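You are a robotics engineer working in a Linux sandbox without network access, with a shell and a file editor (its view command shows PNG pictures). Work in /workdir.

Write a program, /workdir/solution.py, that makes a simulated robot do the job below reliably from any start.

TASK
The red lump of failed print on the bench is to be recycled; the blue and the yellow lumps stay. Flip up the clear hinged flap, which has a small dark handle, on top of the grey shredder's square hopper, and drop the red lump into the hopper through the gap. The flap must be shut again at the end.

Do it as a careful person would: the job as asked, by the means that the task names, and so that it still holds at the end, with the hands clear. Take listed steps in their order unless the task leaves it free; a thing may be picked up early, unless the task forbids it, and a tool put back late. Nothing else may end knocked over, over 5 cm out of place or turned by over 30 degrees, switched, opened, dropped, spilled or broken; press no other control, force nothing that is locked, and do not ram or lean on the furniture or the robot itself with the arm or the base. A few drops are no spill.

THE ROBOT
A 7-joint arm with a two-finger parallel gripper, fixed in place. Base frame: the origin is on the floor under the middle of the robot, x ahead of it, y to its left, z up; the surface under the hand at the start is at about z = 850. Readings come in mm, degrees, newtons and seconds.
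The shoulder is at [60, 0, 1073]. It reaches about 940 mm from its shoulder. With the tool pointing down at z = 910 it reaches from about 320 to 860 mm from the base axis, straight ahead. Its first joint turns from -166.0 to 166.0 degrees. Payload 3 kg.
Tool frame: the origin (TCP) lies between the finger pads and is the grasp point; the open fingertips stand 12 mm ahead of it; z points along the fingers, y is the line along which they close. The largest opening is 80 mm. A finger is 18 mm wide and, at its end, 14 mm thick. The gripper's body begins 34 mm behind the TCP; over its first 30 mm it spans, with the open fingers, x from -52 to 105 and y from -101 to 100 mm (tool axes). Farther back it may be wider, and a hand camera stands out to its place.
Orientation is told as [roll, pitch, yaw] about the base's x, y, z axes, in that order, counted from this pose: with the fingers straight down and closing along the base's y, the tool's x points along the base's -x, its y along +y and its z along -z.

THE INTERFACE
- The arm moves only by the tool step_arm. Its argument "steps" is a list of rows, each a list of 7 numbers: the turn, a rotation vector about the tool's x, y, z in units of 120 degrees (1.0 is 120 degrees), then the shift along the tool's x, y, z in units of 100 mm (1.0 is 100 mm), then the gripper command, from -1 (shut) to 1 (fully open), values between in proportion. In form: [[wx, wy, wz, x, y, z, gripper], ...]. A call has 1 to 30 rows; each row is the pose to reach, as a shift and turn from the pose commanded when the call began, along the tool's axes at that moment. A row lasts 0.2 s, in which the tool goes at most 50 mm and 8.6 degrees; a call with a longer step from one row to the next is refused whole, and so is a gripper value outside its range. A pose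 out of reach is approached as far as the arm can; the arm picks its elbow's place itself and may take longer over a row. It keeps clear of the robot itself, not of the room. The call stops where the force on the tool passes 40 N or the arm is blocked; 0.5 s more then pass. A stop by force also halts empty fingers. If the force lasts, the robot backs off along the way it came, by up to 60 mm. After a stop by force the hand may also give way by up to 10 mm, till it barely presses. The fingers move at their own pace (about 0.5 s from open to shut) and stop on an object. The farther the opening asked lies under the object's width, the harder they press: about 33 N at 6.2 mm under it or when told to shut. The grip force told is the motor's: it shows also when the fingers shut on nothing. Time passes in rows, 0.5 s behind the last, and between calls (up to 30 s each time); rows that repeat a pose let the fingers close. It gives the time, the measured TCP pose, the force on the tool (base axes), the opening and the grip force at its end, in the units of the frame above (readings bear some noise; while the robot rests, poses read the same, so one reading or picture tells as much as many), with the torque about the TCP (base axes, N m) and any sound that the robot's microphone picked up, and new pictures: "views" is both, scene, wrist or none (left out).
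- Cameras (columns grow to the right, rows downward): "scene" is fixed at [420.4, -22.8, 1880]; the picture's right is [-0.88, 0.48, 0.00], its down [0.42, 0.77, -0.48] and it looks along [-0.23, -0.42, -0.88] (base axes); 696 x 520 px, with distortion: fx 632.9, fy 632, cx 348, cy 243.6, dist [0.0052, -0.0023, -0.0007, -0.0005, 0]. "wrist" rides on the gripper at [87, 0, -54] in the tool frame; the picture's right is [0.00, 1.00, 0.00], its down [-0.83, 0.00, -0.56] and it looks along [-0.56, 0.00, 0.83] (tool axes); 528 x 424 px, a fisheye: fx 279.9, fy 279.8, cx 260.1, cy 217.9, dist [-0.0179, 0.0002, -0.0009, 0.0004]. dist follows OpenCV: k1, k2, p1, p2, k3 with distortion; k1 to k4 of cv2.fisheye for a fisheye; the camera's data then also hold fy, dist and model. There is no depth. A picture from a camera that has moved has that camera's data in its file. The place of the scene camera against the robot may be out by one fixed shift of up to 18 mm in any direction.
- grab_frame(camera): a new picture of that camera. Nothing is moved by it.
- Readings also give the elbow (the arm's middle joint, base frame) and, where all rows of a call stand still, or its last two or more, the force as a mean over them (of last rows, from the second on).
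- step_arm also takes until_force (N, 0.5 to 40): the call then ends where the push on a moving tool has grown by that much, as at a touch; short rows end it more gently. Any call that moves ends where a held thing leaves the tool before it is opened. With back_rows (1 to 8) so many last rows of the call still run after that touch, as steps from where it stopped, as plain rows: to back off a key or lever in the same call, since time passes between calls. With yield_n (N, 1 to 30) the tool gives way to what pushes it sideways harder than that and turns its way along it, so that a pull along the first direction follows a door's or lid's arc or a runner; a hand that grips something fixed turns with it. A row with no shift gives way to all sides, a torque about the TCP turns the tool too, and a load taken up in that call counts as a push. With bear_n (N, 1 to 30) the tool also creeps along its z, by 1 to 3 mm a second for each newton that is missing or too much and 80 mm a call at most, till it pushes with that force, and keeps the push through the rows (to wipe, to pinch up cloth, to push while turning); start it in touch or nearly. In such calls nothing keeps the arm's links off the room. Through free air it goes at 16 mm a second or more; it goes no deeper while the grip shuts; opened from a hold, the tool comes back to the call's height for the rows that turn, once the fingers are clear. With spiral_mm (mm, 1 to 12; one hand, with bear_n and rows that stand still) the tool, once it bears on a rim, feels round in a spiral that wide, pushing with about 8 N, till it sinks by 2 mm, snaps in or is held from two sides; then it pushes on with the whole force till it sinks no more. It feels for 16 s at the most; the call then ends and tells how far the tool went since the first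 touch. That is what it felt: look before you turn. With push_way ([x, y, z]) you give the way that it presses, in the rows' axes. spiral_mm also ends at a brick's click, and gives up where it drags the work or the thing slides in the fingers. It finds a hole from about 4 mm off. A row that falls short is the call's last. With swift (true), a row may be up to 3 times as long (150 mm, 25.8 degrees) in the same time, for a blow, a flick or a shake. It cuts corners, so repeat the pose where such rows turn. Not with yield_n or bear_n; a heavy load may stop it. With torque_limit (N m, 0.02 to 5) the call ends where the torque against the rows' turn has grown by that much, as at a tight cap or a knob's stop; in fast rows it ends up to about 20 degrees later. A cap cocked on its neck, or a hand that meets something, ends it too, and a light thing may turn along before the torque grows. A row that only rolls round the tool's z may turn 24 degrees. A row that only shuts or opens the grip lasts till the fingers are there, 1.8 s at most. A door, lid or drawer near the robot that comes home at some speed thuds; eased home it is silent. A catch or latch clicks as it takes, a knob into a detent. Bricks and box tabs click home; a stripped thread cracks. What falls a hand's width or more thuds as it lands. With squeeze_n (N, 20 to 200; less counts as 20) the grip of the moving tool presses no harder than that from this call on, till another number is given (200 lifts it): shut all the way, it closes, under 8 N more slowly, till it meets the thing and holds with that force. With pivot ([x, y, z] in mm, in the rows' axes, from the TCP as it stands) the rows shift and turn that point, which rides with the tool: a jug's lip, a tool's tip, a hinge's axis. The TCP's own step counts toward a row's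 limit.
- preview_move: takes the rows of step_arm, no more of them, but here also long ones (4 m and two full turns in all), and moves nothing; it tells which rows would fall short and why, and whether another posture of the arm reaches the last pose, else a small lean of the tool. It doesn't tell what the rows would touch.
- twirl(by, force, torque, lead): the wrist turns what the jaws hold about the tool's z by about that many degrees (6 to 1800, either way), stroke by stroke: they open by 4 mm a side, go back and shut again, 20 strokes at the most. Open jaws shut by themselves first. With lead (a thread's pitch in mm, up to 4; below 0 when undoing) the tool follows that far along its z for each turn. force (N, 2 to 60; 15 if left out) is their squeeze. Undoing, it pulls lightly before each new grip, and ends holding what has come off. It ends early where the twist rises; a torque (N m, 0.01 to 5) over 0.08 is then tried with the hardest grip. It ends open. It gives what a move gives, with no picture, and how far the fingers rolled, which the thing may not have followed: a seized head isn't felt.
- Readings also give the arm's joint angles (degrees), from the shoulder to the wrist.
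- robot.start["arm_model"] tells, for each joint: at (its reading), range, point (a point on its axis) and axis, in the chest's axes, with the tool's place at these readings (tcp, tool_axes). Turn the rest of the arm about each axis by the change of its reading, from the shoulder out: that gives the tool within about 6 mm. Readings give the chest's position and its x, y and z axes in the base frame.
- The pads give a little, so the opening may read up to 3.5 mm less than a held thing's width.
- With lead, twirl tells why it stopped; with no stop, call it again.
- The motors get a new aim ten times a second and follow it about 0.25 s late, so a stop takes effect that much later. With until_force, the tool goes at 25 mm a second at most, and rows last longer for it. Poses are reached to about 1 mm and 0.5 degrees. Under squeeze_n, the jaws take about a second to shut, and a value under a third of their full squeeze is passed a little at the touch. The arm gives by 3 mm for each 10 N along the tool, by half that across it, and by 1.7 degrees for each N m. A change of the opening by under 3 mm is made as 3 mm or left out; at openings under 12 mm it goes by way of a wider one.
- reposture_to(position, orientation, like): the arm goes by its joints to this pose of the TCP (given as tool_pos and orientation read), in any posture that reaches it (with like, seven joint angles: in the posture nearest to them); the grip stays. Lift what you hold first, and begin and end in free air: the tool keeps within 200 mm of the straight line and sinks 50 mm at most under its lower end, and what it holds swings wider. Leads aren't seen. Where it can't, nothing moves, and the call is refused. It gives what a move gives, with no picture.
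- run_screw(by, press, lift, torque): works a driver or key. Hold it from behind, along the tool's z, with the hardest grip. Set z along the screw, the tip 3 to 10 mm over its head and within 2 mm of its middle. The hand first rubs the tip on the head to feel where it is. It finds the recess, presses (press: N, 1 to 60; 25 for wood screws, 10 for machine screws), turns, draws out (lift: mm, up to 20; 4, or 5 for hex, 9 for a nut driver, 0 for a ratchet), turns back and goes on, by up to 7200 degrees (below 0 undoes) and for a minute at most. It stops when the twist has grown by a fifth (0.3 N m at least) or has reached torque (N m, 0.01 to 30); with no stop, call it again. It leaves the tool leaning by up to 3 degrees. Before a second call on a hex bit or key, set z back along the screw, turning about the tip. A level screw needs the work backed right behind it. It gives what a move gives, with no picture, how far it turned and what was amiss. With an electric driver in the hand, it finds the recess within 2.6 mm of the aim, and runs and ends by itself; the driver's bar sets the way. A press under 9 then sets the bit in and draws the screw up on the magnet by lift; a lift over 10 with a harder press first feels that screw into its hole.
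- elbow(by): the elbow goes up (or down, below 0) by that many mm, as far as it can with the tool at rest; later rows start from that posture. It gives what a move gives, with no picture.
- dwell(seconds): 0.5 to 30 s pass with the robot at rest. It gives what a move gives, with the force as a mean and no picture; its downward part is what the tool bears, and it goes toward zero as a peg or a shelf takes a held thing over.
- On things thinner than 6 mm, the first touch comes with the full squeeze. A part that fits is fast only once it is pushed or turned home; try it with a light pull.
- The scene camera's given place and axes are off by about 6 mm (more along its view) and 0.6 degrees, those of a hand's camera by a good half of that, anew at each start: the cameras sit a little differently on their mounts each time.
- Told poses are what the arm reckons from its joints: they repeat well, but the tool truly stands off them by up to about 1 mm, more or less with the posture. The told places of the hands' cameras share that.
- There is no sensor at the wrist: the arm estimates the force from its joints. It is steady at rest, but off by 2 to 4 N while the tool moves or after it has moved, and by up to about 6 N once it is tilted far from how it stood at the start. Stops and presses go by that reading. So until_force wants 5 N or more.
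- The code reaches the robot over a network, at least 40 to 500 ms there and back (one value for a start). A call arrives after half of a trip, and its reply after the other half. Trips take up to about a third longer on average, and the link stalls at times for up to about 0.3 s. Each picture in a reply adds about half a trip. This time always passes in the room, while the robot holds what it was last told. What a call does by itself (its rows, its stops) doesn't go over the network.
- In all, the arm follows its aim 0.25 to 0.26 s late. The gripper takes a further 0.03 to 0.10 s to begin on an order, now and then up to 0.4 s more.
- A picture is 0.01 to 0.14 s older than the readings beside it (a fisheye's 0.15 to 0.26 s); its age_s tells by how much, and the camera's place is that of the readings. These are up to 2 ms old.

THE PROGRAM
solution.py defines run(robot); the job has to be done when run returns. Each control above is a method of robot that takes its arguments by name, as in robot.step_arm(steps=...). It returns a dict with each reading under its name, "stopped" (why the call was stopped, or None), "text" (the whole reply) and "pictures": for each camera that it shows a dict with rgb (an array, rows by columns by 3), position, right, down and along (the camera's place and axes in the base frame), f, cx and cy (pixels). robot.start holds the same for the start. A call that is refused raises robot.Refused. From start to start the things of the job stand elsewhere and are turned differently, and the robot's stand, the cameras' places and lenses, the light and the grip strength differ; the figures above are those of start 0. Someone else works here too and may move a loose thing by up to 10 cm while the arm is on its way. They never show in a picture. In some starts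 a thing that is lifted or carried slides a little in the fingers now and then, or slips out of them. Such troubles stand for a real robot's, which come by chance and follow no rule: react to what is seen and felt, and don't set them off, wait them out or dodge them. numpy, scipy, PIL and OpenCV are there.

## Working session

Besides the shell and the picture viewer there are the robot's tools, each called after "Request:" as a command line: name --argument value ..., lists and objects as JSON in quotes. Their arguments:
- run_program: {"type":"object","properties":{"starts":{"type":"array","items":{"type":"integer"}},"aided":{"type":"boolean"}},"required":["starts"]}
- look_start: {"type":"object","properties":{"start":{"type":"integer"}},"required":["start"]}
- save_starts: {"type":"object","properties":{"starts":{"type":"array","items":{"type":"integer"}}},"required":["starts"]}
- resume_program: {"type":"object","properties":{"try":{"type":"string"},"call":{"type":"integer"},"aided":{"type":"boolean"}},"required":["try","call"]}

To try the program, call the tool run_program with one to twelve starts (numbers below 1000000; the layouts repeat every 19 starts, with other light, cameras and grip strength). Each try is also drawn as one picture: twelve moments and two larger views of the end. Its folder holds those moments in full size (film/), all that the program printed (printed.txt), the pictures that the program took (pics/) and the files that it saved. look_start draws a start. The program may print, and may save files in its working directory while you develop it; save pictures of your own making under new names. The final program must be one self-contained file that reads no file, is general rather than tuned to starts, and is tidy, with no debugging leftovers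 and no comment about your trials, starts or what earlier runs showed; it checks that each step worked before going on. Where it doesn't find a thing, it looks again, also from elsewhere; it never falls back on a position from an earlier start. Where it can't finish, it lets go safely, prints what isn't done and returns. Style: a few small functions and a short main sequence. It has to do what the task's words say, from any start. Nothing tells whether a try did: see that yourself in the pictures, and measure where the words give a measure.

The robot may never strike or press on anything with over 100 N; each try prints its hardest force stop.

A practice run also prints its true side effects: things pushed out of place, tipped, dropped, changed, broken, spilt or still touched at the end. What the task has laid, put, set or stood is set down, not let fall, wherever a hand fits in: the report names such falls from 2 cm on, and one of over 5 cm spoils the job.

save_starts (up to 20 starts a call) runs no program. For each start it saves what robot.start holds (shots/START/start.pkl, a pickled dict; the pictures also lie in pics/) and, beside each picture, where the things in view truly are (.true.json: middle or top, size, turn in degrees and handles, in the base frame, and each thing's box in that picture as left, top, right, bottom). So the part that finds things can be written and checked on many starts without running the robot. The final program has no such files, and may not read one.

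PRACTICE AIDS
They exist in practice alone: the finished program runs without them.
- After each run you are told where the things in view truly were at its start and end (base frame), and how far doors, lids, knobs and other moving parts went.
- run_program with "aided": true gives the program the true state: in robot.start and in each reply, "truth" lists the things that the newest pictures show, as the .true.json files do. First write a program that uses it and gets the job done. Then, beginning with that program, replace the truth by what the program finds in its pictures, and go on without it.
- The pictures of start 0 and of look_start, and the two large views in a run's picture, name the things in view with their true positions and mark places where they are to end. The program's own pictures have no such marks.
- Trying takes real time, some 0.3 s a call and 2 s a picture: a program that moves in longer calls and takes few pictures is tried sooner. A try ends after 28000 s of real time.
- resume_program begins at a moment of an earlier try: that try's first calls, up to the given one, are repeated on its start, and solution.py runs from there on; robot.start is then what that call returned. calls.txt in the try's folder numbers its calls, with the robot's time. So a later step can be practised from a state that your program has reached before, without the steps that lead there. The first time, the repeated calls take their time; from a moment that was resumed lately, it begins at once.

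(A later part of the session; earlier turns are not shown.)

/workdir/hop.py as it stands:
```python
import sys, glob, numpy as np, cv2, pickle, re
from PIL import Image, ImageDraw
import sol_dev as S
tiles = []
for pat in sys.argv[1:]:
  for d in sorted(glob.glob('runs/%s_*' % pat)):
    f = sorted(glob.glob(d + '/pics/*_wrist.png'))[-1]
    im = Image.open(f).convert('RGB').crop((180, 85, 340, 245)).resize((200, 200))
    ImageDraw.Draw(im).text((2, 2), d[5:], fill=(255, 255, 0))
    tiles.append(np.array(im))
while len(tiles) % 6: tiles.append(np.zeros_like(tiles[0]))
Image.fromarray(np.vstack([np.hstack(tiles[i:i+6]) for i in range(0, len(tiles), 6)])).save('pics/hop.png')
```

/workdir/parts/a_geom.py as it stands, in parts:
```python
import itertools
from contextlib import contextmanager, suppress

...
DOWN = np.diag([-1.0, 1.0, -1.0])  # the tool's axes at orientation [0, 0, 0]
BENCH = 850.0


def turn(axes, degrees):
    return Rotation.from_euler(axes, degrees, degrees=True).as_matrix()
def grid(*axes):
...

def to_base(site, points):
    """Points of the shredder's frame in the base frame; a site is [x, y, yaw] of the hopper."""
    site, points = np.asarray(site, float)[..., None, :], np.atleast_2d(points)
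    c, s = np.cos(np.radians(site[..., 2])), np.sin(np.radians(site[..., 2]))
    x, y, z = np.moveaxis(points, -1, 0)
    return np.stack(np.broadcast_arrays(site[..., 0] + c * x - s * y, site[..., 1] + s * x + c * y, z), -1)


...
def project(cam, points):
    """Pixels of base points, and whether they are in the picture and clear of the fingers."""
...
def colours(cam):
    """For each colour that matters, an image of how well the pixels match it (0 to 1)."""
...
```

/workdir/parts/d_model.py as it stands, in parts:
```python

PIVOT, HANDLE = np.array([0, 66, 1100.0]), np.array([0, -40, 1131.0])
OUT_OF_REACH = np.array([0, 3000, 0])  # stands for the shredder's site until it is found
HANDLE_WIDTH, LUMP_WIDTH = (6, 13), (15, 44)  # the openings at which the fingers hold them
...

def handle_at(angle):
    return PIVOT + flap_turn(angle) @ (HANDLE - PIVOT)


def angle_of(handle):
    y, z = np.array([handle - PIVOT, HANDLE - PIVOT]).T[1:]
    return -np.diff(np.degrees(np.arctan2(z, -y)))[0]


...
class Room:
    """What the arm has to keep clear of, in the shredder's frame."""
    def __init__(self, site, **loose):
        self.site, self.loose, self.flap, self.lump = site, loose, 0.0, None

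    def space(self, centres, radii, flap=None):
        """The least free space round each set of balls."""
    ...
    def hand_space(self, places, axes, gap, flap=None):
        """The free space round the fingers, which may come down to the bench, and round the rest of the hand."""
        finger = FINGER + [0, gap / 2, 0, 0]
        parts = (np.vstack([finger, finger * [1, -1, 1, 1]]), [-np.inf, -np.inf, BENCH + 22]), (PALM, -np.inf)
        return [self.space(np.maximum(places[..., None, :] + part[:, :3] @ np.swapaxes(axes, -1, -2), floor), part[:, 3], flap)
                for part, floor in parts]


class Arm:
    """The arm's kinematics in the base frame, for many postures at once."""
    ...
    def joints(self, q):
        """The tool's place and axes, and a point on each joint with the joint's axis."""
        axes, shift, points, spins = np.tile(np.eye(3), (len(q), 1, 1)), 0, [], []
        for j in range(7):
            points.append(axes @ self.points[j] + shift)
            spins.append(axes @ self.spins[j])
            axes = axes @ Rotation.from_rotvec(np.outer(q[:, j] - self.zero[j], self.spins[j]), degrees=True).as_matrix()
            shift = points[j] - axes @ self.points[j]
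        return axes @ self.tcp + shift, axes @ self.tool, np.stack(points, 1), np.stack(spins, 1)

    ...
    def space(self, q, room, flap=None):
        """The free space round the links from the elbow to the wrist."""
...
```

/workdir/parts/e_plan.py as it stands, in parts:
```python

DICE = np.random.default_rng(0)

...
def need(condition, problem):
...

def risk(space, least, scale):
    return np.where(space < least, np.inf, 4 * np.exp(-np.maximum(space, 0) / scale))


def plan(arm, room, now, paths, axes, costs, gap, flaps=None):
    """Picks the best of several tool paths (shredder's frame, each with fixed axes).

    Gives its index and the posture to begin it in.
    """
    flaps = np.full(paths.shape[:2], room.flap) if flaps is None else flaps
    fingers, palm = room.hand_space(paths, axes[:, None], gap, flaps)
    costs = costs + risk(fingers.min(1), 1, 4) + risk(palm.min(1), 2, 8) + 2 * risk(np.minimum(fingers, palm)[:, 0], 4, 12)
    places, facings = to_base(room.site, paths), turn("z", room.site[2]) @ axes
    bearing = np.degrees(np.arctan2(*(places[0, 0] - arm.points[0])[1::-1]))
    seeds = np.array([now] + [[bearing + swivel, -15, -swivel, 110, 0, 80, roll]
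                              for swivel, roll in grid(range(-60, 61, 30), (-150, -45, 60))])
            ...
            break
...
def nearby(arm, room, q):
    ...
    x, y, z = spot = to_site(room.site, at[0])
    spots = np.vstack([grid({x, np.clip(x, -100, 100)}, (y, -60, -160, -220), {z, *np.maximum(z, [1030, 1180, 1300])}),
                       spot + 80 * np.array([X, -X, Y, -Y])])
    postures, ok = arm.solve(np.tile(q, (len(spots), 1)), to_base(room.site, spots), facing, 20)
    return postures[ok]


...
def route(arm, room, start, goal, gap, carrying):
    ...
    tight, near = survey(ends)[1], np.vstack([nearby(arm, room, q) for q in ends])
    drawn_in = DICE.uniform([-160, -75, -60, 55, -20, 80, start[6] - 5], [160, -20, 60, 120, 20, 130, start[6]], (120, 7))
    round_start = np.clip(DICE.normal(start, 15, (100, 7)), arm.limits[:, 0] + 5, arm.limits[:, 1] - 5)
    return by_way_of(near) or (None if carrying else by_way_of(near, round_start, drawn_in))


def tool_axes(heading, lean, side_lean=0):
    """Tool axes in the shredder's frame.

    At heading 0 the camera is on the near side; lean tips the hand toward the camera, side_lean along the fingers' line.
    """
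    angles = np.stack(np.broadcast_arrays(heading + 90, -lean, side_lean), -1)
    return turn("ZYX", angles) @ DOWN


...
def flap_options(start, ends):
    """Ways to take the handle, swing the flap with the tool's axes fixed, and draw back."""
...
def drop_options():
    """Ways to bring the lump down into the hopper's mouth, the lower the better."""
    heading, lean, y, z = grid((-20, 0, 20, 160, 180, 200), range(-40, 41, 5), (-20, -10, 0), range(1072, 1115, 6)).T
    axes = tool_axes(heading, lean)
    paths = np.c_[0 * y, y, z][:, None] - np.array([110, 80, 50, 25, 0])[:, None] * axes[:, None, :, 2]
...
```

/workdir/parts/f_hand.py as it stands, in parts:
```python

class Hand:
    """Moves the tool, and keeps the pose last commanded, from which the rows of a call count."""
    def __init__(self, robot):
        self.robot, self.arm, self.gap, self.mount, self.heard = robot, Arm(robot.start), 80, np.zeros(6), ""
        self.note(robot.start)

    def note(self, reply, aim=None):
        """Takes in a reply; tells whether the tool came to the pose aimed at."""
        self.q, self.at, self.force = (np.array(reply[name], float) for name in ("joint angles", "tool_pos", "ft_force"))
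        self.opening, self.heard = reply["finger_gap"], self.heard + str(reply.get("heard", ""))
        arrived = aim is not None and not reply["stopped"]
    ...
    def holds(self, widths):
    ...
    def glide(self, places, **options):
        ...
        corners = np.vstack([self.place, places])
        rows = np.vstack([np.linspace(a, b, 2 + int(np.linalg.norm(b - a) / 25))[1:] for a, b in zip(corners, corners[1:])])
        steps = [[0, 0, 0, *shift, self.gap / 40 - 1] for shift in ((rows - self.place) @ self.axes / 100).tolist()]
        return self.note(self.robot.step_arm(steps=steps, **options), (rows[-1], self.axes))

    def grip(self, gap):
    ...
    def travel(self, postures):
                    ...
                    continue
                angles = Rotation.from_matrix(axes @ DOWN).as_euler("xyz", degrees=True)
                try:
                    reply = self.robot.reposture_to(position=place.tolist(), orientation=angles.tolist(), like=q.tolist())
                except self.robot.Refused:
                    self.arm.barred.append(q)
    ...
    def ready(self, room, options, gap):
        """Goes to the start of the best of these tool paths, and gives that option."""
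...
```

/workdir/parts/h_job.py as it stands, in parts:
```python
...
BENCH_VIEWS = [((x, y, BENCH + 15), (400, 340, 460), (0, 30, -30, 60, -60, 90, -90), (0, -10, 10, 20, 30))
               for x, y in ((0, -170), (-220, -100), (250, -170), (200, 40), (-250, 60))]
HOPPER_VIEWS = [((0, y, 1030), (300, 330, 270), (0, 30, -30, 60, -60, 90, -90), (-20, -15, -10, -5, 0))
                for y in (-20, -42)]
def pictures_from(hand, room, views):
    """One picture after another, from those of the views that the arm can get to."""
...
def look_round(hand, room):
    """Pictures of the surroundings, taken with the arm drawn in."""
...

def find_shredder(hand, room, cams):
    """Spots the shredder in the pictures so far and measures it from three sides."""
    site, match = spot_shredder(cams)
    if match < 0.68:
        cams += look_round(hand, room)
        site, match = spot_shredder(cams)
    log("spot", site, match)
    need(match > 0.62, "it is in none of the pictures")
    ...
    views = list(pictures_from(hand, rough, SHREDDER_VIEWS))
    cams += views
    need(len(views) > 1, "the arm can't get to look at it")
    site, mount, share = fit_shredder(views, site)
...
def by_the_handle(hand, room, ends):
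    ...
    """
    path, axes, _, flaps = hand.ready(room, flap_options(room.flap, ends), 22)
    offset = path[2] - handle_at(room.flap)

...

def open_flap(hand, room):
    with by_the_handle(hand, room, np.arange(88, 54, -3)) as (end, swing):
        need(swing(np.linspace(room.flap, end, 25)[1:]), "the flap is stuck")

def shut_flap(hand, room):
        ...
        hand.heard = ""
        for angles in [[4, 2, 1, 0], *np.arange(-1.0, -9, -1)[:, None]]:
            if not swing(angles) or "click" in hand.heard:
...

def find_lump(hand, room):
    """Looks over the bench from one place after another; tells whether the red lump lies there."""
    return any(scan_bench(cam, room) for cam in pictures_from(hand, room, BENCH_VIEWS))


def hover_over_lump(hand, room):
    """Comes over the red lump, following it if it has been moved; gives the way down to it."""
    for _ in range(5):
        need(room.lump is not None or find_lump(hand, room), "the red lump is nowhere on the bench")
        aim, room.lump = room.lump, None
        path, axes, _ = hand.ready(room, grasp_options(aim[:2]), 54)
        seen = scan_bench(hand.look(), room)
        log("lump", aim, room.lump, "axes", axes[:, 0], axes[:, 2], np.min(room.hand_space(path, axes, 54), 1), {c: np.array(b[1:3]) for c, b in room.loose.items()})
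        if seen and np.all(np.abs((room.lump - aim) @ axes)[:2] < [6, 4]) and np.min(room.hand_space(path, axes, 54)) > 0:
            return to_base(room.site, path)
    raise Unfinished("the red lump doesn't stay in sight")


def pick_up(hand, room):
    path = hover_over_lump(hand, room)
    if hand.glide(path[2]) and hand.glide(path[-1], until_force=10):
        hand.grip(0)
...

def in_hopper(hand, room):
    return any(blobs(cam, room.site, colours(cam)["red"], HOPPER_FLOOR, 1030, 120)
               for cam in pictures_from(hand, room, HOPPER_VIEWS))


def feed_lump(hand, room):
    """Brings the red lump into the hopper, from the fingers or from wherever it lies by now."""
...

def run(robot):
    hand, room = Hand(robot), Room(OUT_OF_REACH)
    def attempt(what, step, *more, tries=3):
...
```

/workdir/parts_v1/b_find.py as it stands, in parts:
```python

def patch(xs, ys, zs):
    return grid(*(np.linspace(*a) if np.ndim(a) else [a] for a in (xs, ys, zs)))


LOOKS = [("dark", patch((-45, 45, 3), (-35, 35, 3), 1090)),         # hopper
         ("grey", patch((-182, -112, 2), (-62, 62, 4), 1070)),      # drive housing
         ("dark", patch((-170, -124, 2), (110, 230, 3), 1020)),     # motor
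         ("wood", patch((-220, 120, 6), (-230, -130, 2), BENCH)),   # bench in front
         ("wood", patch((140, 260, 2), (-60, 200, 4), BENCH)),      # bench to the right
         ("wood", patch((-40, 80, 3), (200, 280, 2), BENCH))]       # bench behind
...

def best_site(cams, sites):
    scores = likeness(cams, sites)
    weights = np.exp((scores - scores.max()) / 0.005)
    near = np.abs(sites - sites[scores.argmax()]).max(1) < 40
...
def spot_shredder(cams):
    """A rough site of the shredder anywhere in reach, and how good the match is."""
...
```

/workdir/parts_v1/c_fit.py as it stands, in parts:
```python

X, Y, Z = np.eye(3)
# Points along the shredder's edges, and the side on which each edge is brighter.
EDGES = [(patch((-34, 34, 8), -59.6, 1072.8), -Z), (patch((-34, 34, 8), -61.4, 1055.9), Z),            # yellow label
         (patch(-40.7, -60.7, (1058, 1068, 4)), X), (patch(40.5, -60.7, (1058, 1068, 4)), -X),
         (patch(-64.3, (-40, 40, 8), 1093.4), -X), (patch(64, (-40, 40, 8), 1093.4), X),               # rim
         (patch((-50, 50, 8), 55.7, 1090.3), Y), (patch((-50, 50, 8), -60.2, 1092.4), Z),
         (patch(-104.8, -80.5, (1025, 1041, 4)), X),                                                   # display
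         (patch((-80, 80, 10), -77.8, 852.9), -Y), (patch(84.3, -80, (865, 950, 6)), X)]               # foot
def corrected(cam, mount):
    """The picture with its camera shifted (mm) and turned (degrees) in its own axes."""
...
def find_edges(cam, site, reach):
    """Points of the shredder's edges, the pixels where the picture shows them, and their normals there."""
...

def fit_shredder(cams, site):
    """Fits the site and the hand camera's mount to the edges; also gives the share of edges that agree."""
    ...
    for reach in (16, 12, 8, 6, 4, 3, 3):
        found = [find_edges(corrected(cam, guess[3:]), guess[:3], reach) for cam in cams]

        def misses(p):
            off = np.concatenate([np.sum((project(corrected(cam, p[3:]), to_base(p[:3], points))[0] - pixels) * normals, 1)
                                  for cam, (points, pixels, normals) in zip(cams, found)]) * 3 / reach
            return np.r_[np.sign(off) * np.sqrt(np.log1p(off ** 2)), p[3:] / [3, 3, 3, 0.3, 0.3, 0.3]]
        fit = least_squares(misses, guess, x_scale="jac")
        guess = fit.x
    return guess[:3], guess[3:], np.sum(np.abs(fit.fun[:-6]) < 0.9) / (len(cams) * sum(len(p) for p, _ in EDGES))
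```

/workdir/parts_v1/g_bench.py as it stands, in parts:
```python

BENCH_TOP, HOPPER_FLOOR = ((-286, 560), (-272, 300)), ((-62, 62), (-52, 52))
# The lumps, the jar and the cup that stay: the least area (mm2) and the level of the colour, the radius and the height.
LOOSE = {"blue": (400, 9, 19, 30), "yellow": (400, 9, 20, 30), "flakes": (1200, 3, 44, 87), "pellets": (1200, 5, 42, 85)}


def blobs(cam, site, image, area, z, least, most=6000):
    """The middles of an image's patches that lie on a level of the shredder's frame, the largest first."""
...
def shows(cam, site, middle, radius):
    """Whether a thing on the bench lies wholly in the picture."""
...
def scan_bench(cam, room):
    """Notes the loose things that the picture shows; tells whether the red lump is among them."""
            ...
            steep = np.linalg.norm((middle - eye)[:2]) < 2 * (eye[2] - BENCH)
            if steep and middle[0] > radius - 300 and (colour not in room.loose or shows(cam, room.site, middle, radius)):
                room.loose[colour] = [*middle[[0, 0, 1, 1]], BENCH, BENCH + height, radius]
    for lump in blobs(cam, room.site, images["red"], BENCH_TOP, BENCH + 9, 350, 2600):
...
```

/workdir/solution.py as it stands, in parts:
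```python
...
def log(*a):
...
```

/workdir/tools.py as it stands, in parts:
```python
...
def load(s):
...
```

```bash
cd /workdir && python3 summ.py 034 && python3 hop.py 034 && head -40 runs/034_start1967/log.txt | cut -c1-200
```

```text
== runs/034_start105 maxF [(9.4, 54), (9.5, 53)] route max 447.0 t 106.1 share ['0.98'] spot ['0.79'] hovers 1 heard [(54, 'click')]
      REFUSED reposture_to it found no way there; nothing moved
      REFUSED reposture_to it found no way there; nothing moved
== runs/034_start1907 maxF [(6.3, 52), (6.4, 51)] route max 274.0 t 102.2 share ['0.99'] spot ['0.85'] hovers 1 heard [(53, 'click')]
== runs/034_start1910 maxF [(12.4, 55), (14.4, 56)] route max 230.0 t 99.5 share ['0.96'] spot ['0.68'] hovers 1 heard [(57, 'click')]
    stop 57 step_arm stopped in row 1: the force on the tool passed its limit at 40 N (the readings are from after the stop); the commanded pose is now the measured one
== runs/034_start1948 maxF [(6.4, 51), (7.2, 52)] route max 235.0 t 94.8 share ['0.96'] spot ['0.83'] hovers 1 heard [(53, 'click')]
== runs/034_start1967 maxF [(13.6, 59), (13.8, 58)] route max 495.0 t 173.6 share ['0.97'] spot ['0.77'] hovers 1 heard [(59, 'click')]
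      REFUSED reposture_to it found no way there; nothing moved
== runs/034_start2024 maxF [(6.4, 55), (8.8, 54)] route max 277.0 t 105.9 share ['0.97'] spot ['0.76'] hovers 1 heard [(55, 'click')]
== runs/034_start2190 maxF [(12.7, 60), (14.0, 59)] route max 345.0 t 111.1 share ['0.91'] spot ['0.84'] hovers 1 heard [(60, 'click')]
== runs/034_start24 maxF [(7.7, 56), (9.0, 57)] route max 411.0 t 111.4 share ['0.94'] spot ['0.82'] hovers 1 heard [(58, 'click')]
== runs/034_start25 maxF [(7.7, 54), (9.1, 53)] route max 242.0 t 118.6 share ['0.98'] spot ['0.77'] hovers 1 heard [(54, 'click')]
== runs/034_start5 maxF [(10.9, 57), (12.9, 58)] route max 341.0 t 109.7 share ['0.93'] spot ['0.81'] hovers 1 heard [(59, 'click')]
== runs/034_start606 maxF [(7.6, 59), (8.8, 58)] route max 394.0 t 117.0 share ['0.97'] spot ['0.75'] hovers 1 heard [(59, 'click')]
== runs/034_start83 maxF [(5.8, 58), (6.2, 59)] route max 380.0 t 116.7 share ['0.96'] spot ['0.80'] hovers 1 heard [(60, 'click')]
spot [106.6 673.4  46.4] 0.7768227358144872
route 22 41 0 0
route 139 1161 5 495
   1 repo 8.3 [-348.3, 208.1, 1147.7] F [0.6, 1.6, 1.2] gap 80.1 0.1   
  REFUSED reposture_to it found no way there; nothing moved
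route 40 450 0 0
route 191 2500 0 0
route 40 454 0 0
route 179 2018 4 284
   2 repo 39.9 [-273.5, 34.4, 1411.7] F [-0.7, 0.7, -1.6] gap 80.1 0.0   
   3 repo 42.2 [-87.4, 86.4, 1593.7] F [-0.2, -0.2, -0.7] gap 80.1 0.0   
   4 repo 44.5 [161.3, -53.1, 1679.6] F [2.3, 1.3, -3.7] gap 80.1 0.2   
   5 repo 46.7 [113.5, 212.7, 1644.4] F [-0.1, 2.0, -1.2] gap 80.1 0.1   
   6 repo 48.7 [116.2, 436.4, 1489.0] F [0.0, 0.3, 0.7] gap 80.1 0.0   
   7 repo 50.9 [144.7, 563.8, 1250.1] F [0.9, -0.8, 1.2] gap 80.1 0.1  [-0.0] 
route 24 1 2 114
   10 repo 55.4 [160.3, 586.3, 1254.0] F [-1.2, -0.6, -0.5] gap 80.1 0.0  [-0.0] 
   11 repo 57.5 [175.2, 605.2, 1253.9] F [1.0, -0.1, 0.8] gap 80.1 0.1  [-0.0] 
   12 repo 59.5 [190.0, 620.1, 1248.9] F [-0.6, 0.4, 1.1] gap 80.1 0.1  [-0.0] 
route 24 1 2 63
   15 repo 63.8 [192.2, 592.8, 1273.6] F [-1.2, 0.9, 3.4] gap 80.1 0.1  [-0.0] 
   16 repo 65.5 [194.9, 562.1, 1292.7] F [-0.5, 1.9, 0.0] gap 80.1 0.0  [-0.0] 
fit [107.5 672.5  44.6] [-0.7 -1.4 -0.7 -0.   0.1  0. ] 0.9736842105263158
route 30 1 2 98
   19 step 73.1 [194.8, 562.2, 1293.0] F [-0.8, 1.9, 0.7] gap 22.5 0.0  [-0.0] 
   20 repo 75.2 [169.1, 601.9, 1231.2] F [-0.3, 1.6, -1.3] gap 22.5 0.0  [-0.0] 
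   21 repo 77.2 [120.2, 635.3, 1177.5] F [-0.4, 0.8, -1.5] gap 22.5 0.0  [-0.0] 
   22 step 80.3 [135.4, 643.7, 1133.2] F [0.2, 2.3, -0.4] gap 22.5 0.0  [-0.0] 
   23 step 81.9 [134.7, 644.2, 1133.1] F [-0.5, 4.6, 0.2] gap 9.9 35.2  [-0.0] 
   24 step 87.9 [57.8, 721.3, 1216.7] F [1.6, -2.8, 5.7] gap 9.9 34.8  [75.1] 
flap 75.43503492161156
   25 step 89.8 [57.6, 721.4, 1216.7] F [0.4, 1.4, 0.3] gap 21.6 0.1  [75.2] 
   26 step 91.2 [42.8, 712.9, 1258.2] F [0.7, -0.3, 0.0] gap 21.6 0.1  [75.2] 
route 28 81 4 230
   27 step 94.7 [42.7, 713.1, 1259.3] F [1.2, 1.2, -0.9] gap 53.7 0.1  [75.2] 
   28 repo 96.8 [136.8, 616.9, 1300.1] F [1.1, 1.2, -0.5] gap 53.7 0.1  [75.2] 
   29 repo 98.9 [197.0, 630.4, 1204.9] F [0.0, 2.3, 0.5] gap 53.7 0.1  [75.2] 
   30 repo 101.1 [267.5, 615.1, 1114.3] F [-1.5, 1.2, -0.4] gap 53.7 0.0  [75.2] 
   31 repo 103.3 [343.1, 570.2, 1030.0] F [-0.7, 0.8, 1.9] gap 53.7 0.0  [75.2] 
   32 repo 104.9 [343.1, 569.9, 963.5] F [-0.6, 1.1, -0.5] gap 53.7 0.1  [75.2] 
```

View /workdir/runs/034_start1967/film.png

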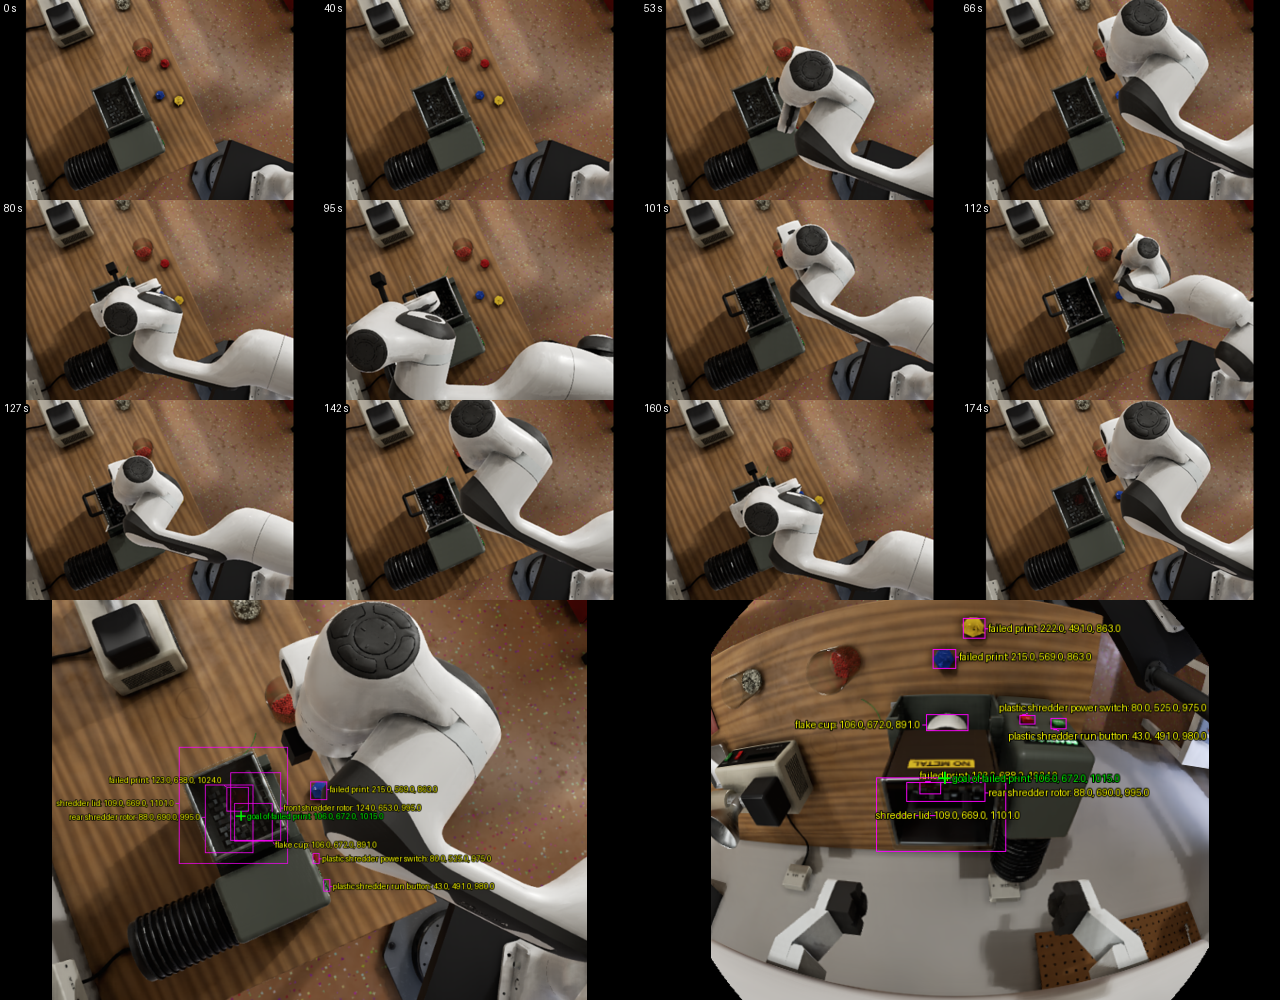

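```bash
cd /workdir && head -30 runs/034_start105/log.txt | cut -c1-200; echo; head -22 runs/034_start24/log.txt | cut -c1-200; echo; tail -22 runs/034_start1910/log.txt | cut -c1-220
```

```text
spot [114.  667.4  41.5] 0.7987636971536767
route 23 43 3 351
  REFUSED reposture_to it found no way there; nothing moved
route 23 43 3 376
  REFUSED reposture_to it found no way there; nothing moved
route 23 55 3 447
   1 repo 3.4 [107.9, 521.8, 1284.4] F [1.1, -0.7, 1.9] gap 80.0 0.1  [-0.0] 
   2 repo 5.2 [120.9, 539.3, 1267.7] F [-1.7, -1.8, 0.5] gap 80.0 0.1  [-0.0] 
   3 repo 7.1 [132.5, 555.5, 1249.8] F [-0.3, -1.7, 0.2] gap 80.0 0.1  [-0.0] 
route 25 1 2 119
   6 repo 10.2 [149.7, 574.9, 1255.5] F [0.2, -1.9, 1.6] gap 80.0 0.2  [-0.0] 
   7 repo 12.1 [170.8, 592.3, 1255.6] F [-0.1, -0.3, 2.1] gap 80.0 0.2  [-0.0] 
   8 repo 13.9 [192.2, 607.5, 1249.8] F [0.1, -0.6, -0.9] gap 80.0 0.1  [-0.0] 
route 25 1 2 61
   11 repo 18.1 [192.2, 548.9, 1293.2] F [-0.6, -0.2, 0.8] gap 80.0 0.2  [-0.0] 
fit [107.  671.9  44.9] [-0.1  1.6  8.2 -0.1 -0.1  0.1] 0.9824561403508771
route 30 1 2 107
   14 step 23.9 [192.1, 548.9, 1293.3] F [-0.6, -0.2, 0.9] gap 21.9 0.0  [-0.0] 
   15 repo 25.7 [170.0, 593.8, 1233.1] F [1.0, -0.1, 1.1] gap 21.9 0.1  [-0.0] 
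   16 repo 27.4 [120.3, 634.8, 1177.3] F [1.3, 0.7, 0.5] gap 21.9 0.1  [-0.0] 
   17 step 30.0 [134.7, 643.3, 1132.8] F [1.4, 1.2, 0.2] gap 21.9 0.2  [-0.0] 
   18 step 31.3 [135.2, 642.9, 1132.7] F [1.7, 0.8, 0.6] gap 9.8 26.1  [0.0] 
   19 step 36.7 [57.4, 721.1, 1214.6] F [3.0, 0.0, 4.2] gap 9.8 26.4  [75.8] 
flap 75.59767789146883
   20 step 38.2 [57.3, 721.2, 1214.5] F [1.0, 0.0, 0.7] gap 21.8 0.1  [75.9] 
   21 step 39.2 [41.6, 712.1, 1259.3] F [0.8, -0.8, 0.9] gap 21.8 0.0  [75.9] 
route 40 133 3 233
   22 step 42.7 [41.5, 712.1, 1259.1] F [0.4, -0.6, 1.6] gap 53.8 0.1  [75.9] 
   23 repo 44.7 [207.3, 545.6, 1299.4] F [0.6, 0.0, 0.0] gap 53.8 0.0  [75.9] 
   24 repo 46.5 [240.9, 596.0, 1189.0] F [1.2, -0.6, 0.8] gap 53.8 0.0  [75.9] 

spot [200.8 744.8 317.3] 0.8293466646447141
route 12 21 0 0
route 135 619 5 411
   1 repo 5.2 [-412.1, 187.4, 1157.4] F [1.4, 2.3, 1.0] gap 80.0 0.1   
   2 repo 6.7 [-313.0, 110.6, 1411.6] F [1.2, 2.8, -0.4] gap 80.0 0.0   
   3 repo 8.3 [-84.4, -33.9, 1580.2] F [1.0, 2.0, 0.1] gap 80.0 0.1   
   4 repo 9.8 [169.2, 94.9, 1619.4] F [0.9, 0.5, -1.2] gap 80.0 0.1   
   5 repo 11.7 [169.6, 440.8, 1533.2] F [0.4, 1.0, 1.6] gap 80.0 0.1   
   6 repo 13.8 [93.5, 695.8, 1249.1] F [0.3, 0.3, 0.6] gap 80.0 0.0  [-0.0] 
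route 19 1 2 104
   9 repo 17.0 [121.6, 681.5, 1251.4] F [-1.0, 1.1, 1.1] gap 80.0 0.0  [-0.0] 
   10 repo 18.8 [149.0, 660.1, 1249.9] F [0.8, 0.7, 0.9] gap 80.0 0.1  [-0.0] 
route 20 1 2 70
   13 repo 21.7 [119.2, 659.3, 1271.3] F [2.5, -0.1, -0.5] gap 80.0 0.0  [-0.0] 
   14 repo 23.2 [90.6, 655.3, 1293.0] F [2.9, 1.6, 0.4] gap 80.0 0.1  [-0.0] 
fit [177.7 743.2 314.7] [-2.2  2.   7.3 -0.3  0.3  0.3] 0.9473684210526315
route 26 7 2 136
   17 step 30.7 [90.6, 655.3, 1293.2] F [2.9, 1.6, 0.5] gap 21.7 0.0  [-0.0] 
   18 repo 32.3 [106.6, 678.8, 1252.4] F [1.2, -1.2, 1.2] gap 21.7 0.0  [-0.0] 
   19 repo 33.9 [128.1, 692.7, 1214.7] F [0.6, -0.3, 1.6] gap 21.7 0.1  [-0.0] 
   20 repo 35.5 [156.0, 697.1, 1177.7] F [1.4, 1.0, 0.5] gap 21.7 0.1  [-0.0] 
   21 step 38.2 [149.2, 714.3, 1132.5] F [0.5, 1.7, 0.2] gap 21.7 0.1  [-0.0] 

   49 step 81.2 [56.5, 719.1, 1212.6] F [-0.4, 0.3, 0.4] gap 22.0 0.1  [75.2] 
   50 step 82.3 [56.6, 719.1, 1212.2] F [-0.3, 0.0, 0.2] gap 9.7 42.3  [75.0] 
   51 step 87.1 [129.9, 645.7, 1144.0] F [-2.7, 1.5, 1.7] gap 9.7 42.5  [7.4] 
flap 6.163359092690538
   52 step 88.5 [132.5, 643.3, 1134.6] F [-3.7, 0.7, 4.1] gap 9.7 41.6  [2.4] 
flap 0.9457836306758836
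   53 step 89.3 [132.5, 643.3, 1134.3] F [-3.9, 1.4, 6.1] gap 9.7 42.0  [2.3] 
flap 0.7969437319996935
   54 step 90.1 [132.3, 643.3, 1133.8] F [-4.2, 4.2, 8.3] gap 9.7 42.2  [2.0] 
flap 0.5697488711561398
   55 step 90.9 [132.4, 643.2, 1133.5] F [-4.2, 4.6, 10.7] gap 9.7 41.9  [1.9] 
flap 0.39892610519217797
   56 step 91.7 [132.7, 643.0, 1133.1] F [-4.0, 4.3, 13.2] gap 9.7 41.8  [1.7] 
flap 0.14706954161635366
   57 step 92.8 [133.2, 642.6, 1129.7] F [-1.1, 2.4, -0.6] gap 9.7 41.9 stopped in row 1: the force on the tool passed its limit at 40 N (the readings are from af [-0.0] ['heard: click', 'stops so far: 1, the hardest at 
flap -1.6458258462363524
   58 step 93.8 [133.3, 642.6, 1129.6] F [-0.1, 1.3, -1.3] gap 21.6 0.0  [-0.0] ['stops so far: 1, the hardest at 40 N']
   59 step 94.8 [117.9, 633.2, 1176.7] F [0.4, 0.4, -0.5] gap 21.6 0.2  [-0.0] ['stops so far: 1, the hardest at 40 N']
route 30 1 2 95
   60 step 96.2 [118.0, 633.1, 1176.8] F [0.5, 0.1, 0.0] gap 79.9 0.0  [-0.0] ['stops so far: 1, the hardest at 40 N']
   61 repo 97.9 [166.9, 598.5, 1231.6] F [0.3, 0.6, -1.0] gap 79.9 0.2  [-0.0] ['stops so far: 1, the hardest at 40 N']
   62 repo 99.5 [191.2, 558.2, 1292.5] F [-0.2, -0.3, 0.0] gap 79.9 0.0  [-0.0] ['stops so far: 1, the hardest at 40 N']
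```

View /workdir/pics/hop.png

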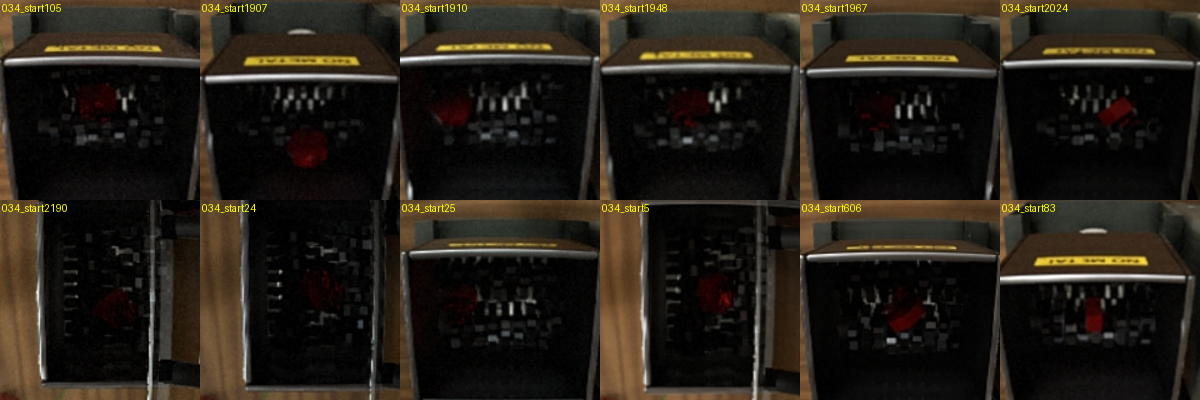

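```bash
cd /workdir && cat > t_catch.py <<'EOF'
import glob, pickle, numpy as np
rows = []
for d in sorted(glob.glob('runs/0*_*')):
    try: calls = pickle.load(open(d + '/calls.pkl', 'rb'))
    except Exception: continue
    idx = [i for i, (n, k, r) in enumerate(calls) if 'click' in str(r.get('heard', ''))]
    if not idx: continue
    i = idx[-1]
    n = 0
    j = i
    while calls[j][0] == 'step_arm' and len(calls[j][1]['steps']) == 1: n += 1; j -= 1
    F = np.linalg.norm(calls[i-1][2].get('ft_force', [0,0,0]))
    rows.append((d[5:], n, round(F, 1), bool(calls[i][2].get('stopped')), calls[i][2].get('grasp_force')))
print(len(rows))
print(np.bincount([r[1] for r in rows]))
print(sorted(rows, key=lambda r: -r[2])[:12])
print([r for r in rows if r[3]])
EOF
python3 t_catch.py; ls runs | wc -l
```

```text
78
[ 5 23 28 20  1  1]
[('025_start1333', 3, np.float64(16.2), False, 44.7), ('025_start1335', 3, np.float64(14.6), False, 40.9), ('026_start1342', 3, np.float64(14.4), False, 28.1), ('034_start1910', 5, np.float64(14.4), True, 41.9), ('034_start2190', 2, np.float64(14.0), False, 25.2), ('034_start1967', 3, np.float64(13.8), False, 34.9), ('024_start35', 3, np.float64(13.7), False, 34.1), ('015_start1010', 2, np.float64(13.5), False, 45.0), ('015_start404', 3, np.float64(13.4), False, 22.9), ('025_start1339', 4, np.float64(13.0), False, 19.4), ('034_start5', 3, np.float64(12.9), False, 30.1), ('014_start35', 3, np.float64(12.6), False, 34.1)]
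[('011_start5', 0, np.float64(12.4), True, 30.0), ('013_start28', 3, np.float64(11.9), True, 32.1), ('024_start33', 3, np.float64(11.7), True, 26.9), ('026_start1347', 2, np.float64(11.7), True, 34.2), ('034_start1910', 5, np.float64(14.4), True, 41.9)]
111
```

```bash
cd /workdir && rm -rf parts_v2 && cp -r parts parts_v2 && python3 - <<'EOF'
import re
def sub(path, old, new):
    s = open(path).read()
    assert s.count(old) == 1, (path, old, s.count(old))
    open(path, 'w').write(s.replace(old, new))

A, B, C, D, E, F, G, H = ('parts/' + n for n in 'a_geom.py b_find.py c_fit.py d_model.py e_plan.py f_hand.py g_bench.py h_job.py'.split())

sub(A, 'import itertools\n', '''"""Feeds the red lump of failed print to the shredder: flap up, lump into the hopper, flap shut.

The shredder is found in the pictures, and the job is planned in its frame: the origin is on the floor under the
hopper, x to the right and y to the back as seen from its front, z up. Units are mm and degrees.
"""
import itertools
''')
sub(A, '''BENCH = 850.0


def turn(''', '''X, Y, Z = np.eye(3)
BENCH = 850.0


# ---- Frames and cameras ----

def turn(''')
sub(A, '''def to_base(site''', '''def patch(xs, ys, zs):
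    """A grid of points; each coordinate is one value or (from, to, count)."""
    return grid(*(np.linspace(*a) if np.ndim(a) else [a] for a in (xs, ys, zs)))


def to_base(site''')
sub(B, '''def patch(xs, ys, zs):
    return grid(*(np.linspace(*a) if np.ndim(a) else [a] for a in (xs, ys, zs)))


LOOKS''', '''# ---- Finding the shredder in pictures ----

# The colour to be seen at points of the shredder's frame.
LOOKS''')
sub(B, 'def best_site(cams, sites):\n', 'def best_site(cams, sites):\n    """The site that matches best, averaged with its near equals, and its match."""\n')
sub(C, 'X, Y, Z = np.eye(3)\n', '')
sub(C, '''        found = [find_edges(corrected(cam, guess[3:]), guess[:3], reach) for cam in cams]

        def misses(p):
            off = np.concatenate([np.sum((project(corrected(cam, p[3:]), to_base(p[:3], points))[0] - pixels) * normals, 1)
                                  for cam, (points, pixels, normals) in zip(cams, found)]) * 3 / reach
            return np.r_[np.sign(off) * np.sqrt(np.log1p(off ** 2)), p[3:] / [3, 3, 3, 0.3, 0.3, 0.3]]
        fit = least_squares(misses, guess, x_scale="jac")
''', '''        found = [(cam, *find_edges(corrected(cam, guess[3:]), guess[:3], reach)) for cam in cams]
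        fit = least_squares(misses, guess, x_scale="jac", args=(found, reach))
''')
sub(C, '''def fit_shredder(''', '''def misses(guess, found, reach):
    """How far the edges found lie from where a site and a mount put them, stray ones counting less."""
    site, mount = guess[:3], guess[3:]
    off = np.concatenate([np.sum((project(corrected(cam, mount), to_base(site, points))[0] - pixels) * normals, 1)
                          for cam, points, pixels, normals in found]) * 3 / reach
    return np.r_[np.sign(off) * np.sqrt(np.log1p(off ** 2)), mount / [3, 3, 3, 0.3, 0.3, 0.3]]


def fit_shredder(''')

sub(D, 'PIVOT, HANDLE = np', '# ---- The shapes of the shredder, its surroundings and the arm ----\n\nPIVOT, HANDLE = np')
sub(D, '''def handle_at(angle):
''', '''def handle_at(angle):
    """Where the handle is with the flap open by that angle."""
''')
sub(D, '''def angle_of(handle):
''', '''def angle_of(handle):
    """How far the flap is open with the handle at that point."""
''')
sub(D, '''        self.site, self.loose, self.flap, self.lump = site, loose, 0.0, None
''', '''        self.site, self.loose = site, loose
        self.flap, self.lump = 0.0, None  # the flap's angle, and where on the bench the red lump was last seen
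''')
sub(D, '''        return [self.space(np.maximum(places[..., None, :] + part[:, :3] @ np.swapaxes(axes, -1, -2), floor), part[:, 3], flap)
                for part, floor in parts]
''', '''        places, axes = places[..., None, :], np.swapaxes(axes, -1, -2)
        return [self.space(np.maximum(places + part[:, :3] @ axes, floor), part[:, 3], flap) for part, floor in parts]
''')
sub(D, '''            axes = axes @ Rotation.from_rotvec(np.outer(q[:, j] - self.zero[j], self.spins[j]), degrees=True).as_matrix()
''', '''            spin = Rotation.from_rotvec(np.outer(q[:, j] - self.zero[j], self.spins[j]), degrees=True)
            axes = axes @ spin.as_matrix()
''')

sub(E, 'DICE = np.random', '# ---- Planning ----\n\nDICE = np.random')
sub(E, '''def risk(space, least, scale):
''', '''def risk(space, least, scale):
    """The cost of having only so much space."""
''')
sub(E, '''    costs = costs + risk(fingers.min(1), 1, 4) + risk(palm.min(1), 2, 8) + 2 * risk(np.minimum(fingers, palm)[:, 0], 4, 12)
''', '''    at_first = np.minimum(fingers, palm)[:, 0]
    costs = costs + risk(fingers.min(1), 1, 4) + risk(palm.min(1), 2, 8) + 2 * risk(at_first, 4, 12)
''')
sub(E, '''    spots = np.vstack([grid({x, np.clip(x, -100, 100)}, (y, -60, -160, -220), {z, *np.maximum(z, [1030, 1180, 1300])}),
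                       spot + 80 * np.array([X, -X, Y, -Y])])
''', '''    spots = np.vstack([grid({x, np.clip(x, -100, 100)}, (y, -60, -160, -220), {z, *np.maximum(z, [1030, 1180, 1300])}),
                       spot + 80 * np.array([X, -X, Y, -Y])])
''')
sub(E, '''    drawn_in = DICE.uniform([-160, -75, -60, 55, -20, 80, start[6] - 5], [160, -20, 60, 120, 20, 130, start[6]], (120, 7))
''', '''    drawn_in = DICE.uniform([-160, -75, -60, 55, -20, 80, start[6] - 5],
                            [160, -20, 60, 120, 20, 130, start[6]], (120, 7))
''')
sub(E, '''def tool_axes(heading, lean, side_lean=0):
    """Tool axes in the shredder's frame.

    At heading 0 the camera is on the near side; lean tips the hand toward the camera, side_lean along the fingers' line.
    """
    angles = np.stack(np.broadcast_arrays(heading + 90, -lean, side_lean), -1)
    return turn("ZYX", angles) @ DOWN
''', '''def tool_axes(headings, leans):
    """Tool axes in the shredder's frame: at heading 0 the camera is at the front; a lean tips the hand toward it."""
    return turn("ZY", np.c_[headings + 90, -leans]) @ DOWN
''')
sub(E, '''    heading, lean, y, z = grid((-20, 0, 20, 160, 180, 200), range(-40, 41, 5), (-20, -10, 0), range(1072, 1115, 6)).T
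''', '''    heading, lean, y, z = grid((-20, 0, 20, 160, 180, 200), range(-40, 41, 5), (-20, -10, 0), range(1072, 1115, 6)).T
''')

sub(F, 'class Hand:', '# ---- Moving the hand ----\n\nclass Hand:')
sub(F, '''        self.robot, self.arm, self.gap, self.mount, self.heard = robot, Arm(robot.start), 80, np.zeros(6), ""
''', '''        self.robot, self.arm, self.gap, self.heard = robot, Arm(robot.start), 80, ""
        self.mount, self.pictures = np.zeros(6), list(robot.start["pictures"].values())
''')
sub(F, '''        self.q, self.at, self.force = (np.array(reply[name], float) for name in ("joint angles", "tool_pos", "ft_force"))
''', '''        self.q, self.at = np.array(reply["joint angles"], float), np.array(reply["tool_pos"], float)
''')
sub(F, '''        rows = np.vstack([np.linspace(a, b, 2 + int(np.linalg.norm(b - a) / 25))[1:] for a, b in zip(corners, corners[1:])])
        steps = [[0, 0, 0, *shift, self.gap / 40 - 1] for shift in ((rows - self.place) @ self.axes / 100).tolist()]
''', '''        rows = np.vstack([np.linspace(a, b, 2 + int(np.linalg.norm(b - a) / 25))[1:]
                          for a, b in zip(corners, corners[1:])])
        steps = [[0, 0, 0, *shift, self.gap / 40 - 1] for shift in ((rows - self.place) @ self.axes / 100).tolist()]
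''')
sub(F, '''                angles = Rotation.from_matrix(axes @ DOWN).as_euler("xyz", degrees=True)
                try:
                    reply = self.robot.reposture_to(position=place.tolist(), orientation=angles.tolist(), like=q.tolist())
''', '''                angles = Rotation.from_matrix(axes @ DOWN).as_euler("xyz", degrees=True).tolist()
                try:
                    reply = self.robot.reposture_to(position=place.tolist(), orientation=angles, like=q.tolist())
''')

sub(G, 'BENCH_TOP, HOPPER_FLOOR', '# ---- Looking for things ----\n\nBENCH_TOP, HOPPER_FLOOR')
sub(G, '''# The lumps, the jar and the cup that stay: the least area (mm2) and the level of the colour, the radius and the height.
LOOSE = {"blue": (400, 9, 19, 30), "yellow": (400, 9, 20, 30), "flakes": (1200, 3, 44, 87), "pellets": (1200, 5, 42, 85)}
''', '''# The lumps, the jar and the cup that stay: the colour's least area (mm2) and level, the radius and the height.
LOOSE = {"blue": (400, 9, 19, 30), "yellow": (400, 9, 20, 30),
         "flakes": (1200, 3, 44, 87), "pellets": (1200, 5, 42, 85)}
''')
sub(G, '''            if steep and middle[0] > radius - 300 and (colour not in room.loose or shows(cam, room.site, middle, radius)):
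''', '''            better = colour not in room.loose or shows(cam, room.site, middle, radius)
            if steep and better and middle[0] > radius - 300:
''')

sub(H, '''def find_shredder(hand, room, cams):
    """Spots the shredder in the pictures so far and measures it from three sides."""
    site, match = spot_shredder(cams)
    if match < 0.68:
        cams += look_round(hand, room)
        site, match = spot_shredder(cams)
''', '''def find_lump(hand, room):
    """Looks over the bench from one place after another; tells whether the red lump lies there."""
    return any(scan_bench(cam, room) for cam in pictures_from(hand, room, BENCH_VIEWS))


def in_hopper(hand, room):
    """Looks into the hopper; tells whether the red lump lies there."""
    return any(blobs(cam, room.site, colours(cam)["red"], HOPPER_FLOOR, 1030, 120)
               for cam in pictures_from(hand, room, HOPPER_VIEWS))


# ---- The steps of the job ----

def find_shredder(hand, room):
    """Spots the shredder in the pictures so far and measures it from three sides."""
    site, match = spot_shredder(hand.pictures)
    if match < 0.68:
        hand.pictures += look_round(hand, room)
        site, match = spot_shredder(hand.pictures)
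''')
sub(H, '    cams += views\n', '    hand.pictures += views\n')
sub(H, '''def find_lump(hand, room):
    """Looks over the bench from one place after another; tells whether the red lump lies there."""
    return any(scan_bench(cam, room) for cam in pictures_from(hand, room, BENCH_VIEWS))


def hover_over_lump''', 'def hover_over_lump')
sub(H, '''def in_hopper(hand, room):
    return any(blobs(cam, room.site, colours(cam)["red"], HOPPER_FLOOR, 1030, 120)
               for cam in pictures_from(hand, room, HOPPER_VIEWS))


def feed_lump''', 'def feed_lump')
sub(H, '''    path, axes, _, flaps = hand.ready(room, flap_options(room.flap, ends), 22)
''', '''    need(not hand.holds(LUMP_WIDTH), "the hand isn't free")
    path, _, _, flaps = hand.ready(room, flap_options(room.flap, ends), 22)
''')
sub(H, 'def open_flap(hand, room):\n', 'def open_flap(hand, room):\n    """Swings the flap up as far as the arm can follow it."""\n')
sub(H, 'np.arange(-1.0, -9, -1)', 'np.arange(-1.0, -13, -1)')
sub(H, '''        if seen and np.all(np.abs((room.lump - aim) @ axes)[:2] < [6, 4]) and np.min(room.hand_space(path, axes, 54)) > 0:
''', '''        on_aim = seen and np.all(np.abs((room.lump - aim) @ axes)[:2] < [6, 4])
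        if on_aim and np.min(room.hand_space(path, axes, 54)) > 0:
''')
sub(H, 'def pick_up(hand, room):\n', 'def pick_up(hand, room):\n    """Takes the red lump off the bench."""\n')
s = open(H).read()
s = s[:s.index('def run(robot):')] + '''def attempt(step, hand, room, what, tries=3):
    """Tries a step until it works; says what isn't done if it never does."""
    for _ in range(tries):
        try:
            step(hand, room)
            return True
        except (Unfinished, hand.robot.Refused) as problem:
            reason = problem
            log("RETRY", what, problem)
    print(f"Not done: {what} ({reason}).")
    return False


def run(robot):
    hand, room = Hand(robot), Room(OUT_OF_REACH)
    if not attempt(find_shredder, hand, room, "finding the shredder, and so the whole job"):
        return
    if attempt(open_flap, hand, room, "opening the flap and feeding in the red lump"):
        attempt(feed_lump, hand, room, "dropping the red lump into the hopper", tries=7)
    if hand.holds(LUMP_WIDTH):
        attempt(put_back, hand, room, "putting the red lump back")
    if room.flap:
        attempt(shut_flap, hand, room, "shutting the flap")
    attempt(stand_clear, hand, room, "drawing the hand clear")
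'''
open(H, 'w').write(s)
EOF
./build.sh final && awk 'length > 120 {print FILENAME": "FNR": "length}' solution.py; python3 -m pyflakes solution.py 2>&1 | head; grep -n "log(" solution.py; grep -n "\.force\|side_lean" solution.py t_plan.py t_first.py; wc -l solution.py; cat t_plan.py
```

```text
python3.13: No module named pyflakes
73:    r, g, b = np.moveaxis(np.log(cv2.GaussianBlur(cam["rgb"].astype(np.float32), (0, 0), 1) + 6), -1, 0)
776 solution.py
from tools import *
import sol_dev as D, time, sys, os
from multiprocessing import Pool
np.set_printoptions(suppress=True,precision=0,linewidth=200)
BLUE={0:(-150,-150),1:(-85,-150),2:(-8,-150),3:(-5,-150),4:(-4,-150),5:(-190,-184),6:(-82,-150),7:(-190,-109),8:(-82,-150),9:(-221,-150),10:(4,-150),12:(-152,-150),15:(-74,-150),16:(-87,-150),14:(-5,-150)}
def desc(R): return np.r_[np.degrees(np.arctan2(R[0,0],-R[1,0])),np.degrees(np.arcsin(-R[:2,2]))]
def one(job):
    s,seed=job; rng=np.random.default_rng(seed*100+s); out=[]; routes=[]
    D.log=lambda *a: routes.append(a)
    d,t=load(s); S=layout(s); arm=D.Arm(d); room=D.Room(S); st={'q':np.array(d['joint angles'])}
    lump0=D.to_site(S,np.array(t['failed print']['centre'])); bx,by=BLUE.get(s%19,(-80,-150))
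    room.loose={'f':[189,189,-160,-160,850,937,44],'p':[428,428,-170,-170,850,935,42],'b':[bx,bx,by,by,850,880,19],'y':[bx-50,bx-50,by-60,by-60,850,880,20]}
    lump=lump0
    while seed:
        a=rng.uniform(0,7); lump=lump0+rng.uniform(30,100)*np.array([np.cos(a),np.sin(a),0])
        if lump[0]>-268 and lump[1]>-255 and D.distance(lump,[*D.MACHINE,*room.loose.values(),D.FURNITURE[1]])>19: break
    def do(name,opt,gap,carry=False):
        paths,axes,costs,*fl=opt; t0=time.time()
        try:
            for k in range(6):
                i,g=D.plan(arm,room,st['q'],paths,axes,costs,gap,*fl)
                w=D.route(arm,room,st['q'],g,gap,carry)
                if w: break
                costs[i]=np.inf; out.append(name+' REROUTE')
            D.need(w,'no route')
        except D.Unfinished as e: out.append('%s FAIL %s'%(name,e)); return
        if carry:
            ww=np.array([st['q'],*w]); out.append('carry '+' '.join(str(x) for x in D.to_site(S,arm.joints(ww)[0]).round().astype(int)))
            qq=np.vstack([np.linspace(a,b,30) for a,b in zip(ww,ww[1:])]); at=D.to_site(S,arm.joints(qq)[0]); out.append('ymin %.0f jar %.0f'%(at[:,1].min(),np.hypot(at[:,0]-189,at[:,1]+160).min()))
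        q=g
        for p in list(paths[i])+([] if fl else list(paths[i][::-1])): q=arm.solve(q[None],D.to_base(S,p),D.turn('z',S[2])@axes[i],5)[0][0]
        st['q']=q
        if fl: room.flap=fl[0][i][-1]
        if name in('grasp','drop'): out.append('%s %s %s'%(name,desc(axes[i]),np.min(room.hand_space(paths[i],axes[i],gap),1))+(' z%.0f'%paths[i][-1,2] if carry else ' shy%.0f'%np.linalg.norm((paths[i][-1]-lump)[:2])))
        if name=='open': out.append('flap %.0f'%room.flap)
        if costs[i]>=20: out.append(name+' HIDDEN')
        if routes[-1][4]>900 or routes[-1][1]>60: out.append('%s route %s'%(name,routes[-1][1:]))
        if time.time()-t0>6: out.append('%s %.0fs'%(name,time.time()-t0))
    if seed==0:
        for v in D.SHREDDER_VIEWS: do('v',D.view_options(*v),80)
    else: do('v',D.view_options(*D.SHREDDER_VIEWS[2]),80)
    do('open',D.flap_options(0,np.arange(88,54,-3)),22)
    do('grasp',D.grasp_options(lump[:2]),54); qg=st['q']
    do('drop',D.drop_options(),48,True)
    do('hop',D.view_options(*D.HOPPER_VIEWS[0]),80); qh=st['q']
    do('hop2',D.view_options(*D.HOPPER_VIEWS[1]),80)
    st['q']=qg; do('g-hop',D.view_options(*D.HOPPER_VIEWS[0]),80)
    if seed==0:
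        for k,v in enumerate(D.BENCH_VIEWS): do('bench%d'%k,D.view_options(*v),80)
    st['q']=qh; do('shut',D.flap_options(room.flap,[0]),22)
    do('clear',D.view_options(*D.SHREDDER_VIEWS[2]),80)
    return '%d %s '%(s,lump[:2])+' | '.join(out)
if __name__=='__main__':
    jobs=[(s,int(k)) for k in sys.argv[1:] for s in range(19)]
    with Pool(os.cpu_count()) as p:
        for r in p.imap(one,jobs): print(r,flush=True)
```

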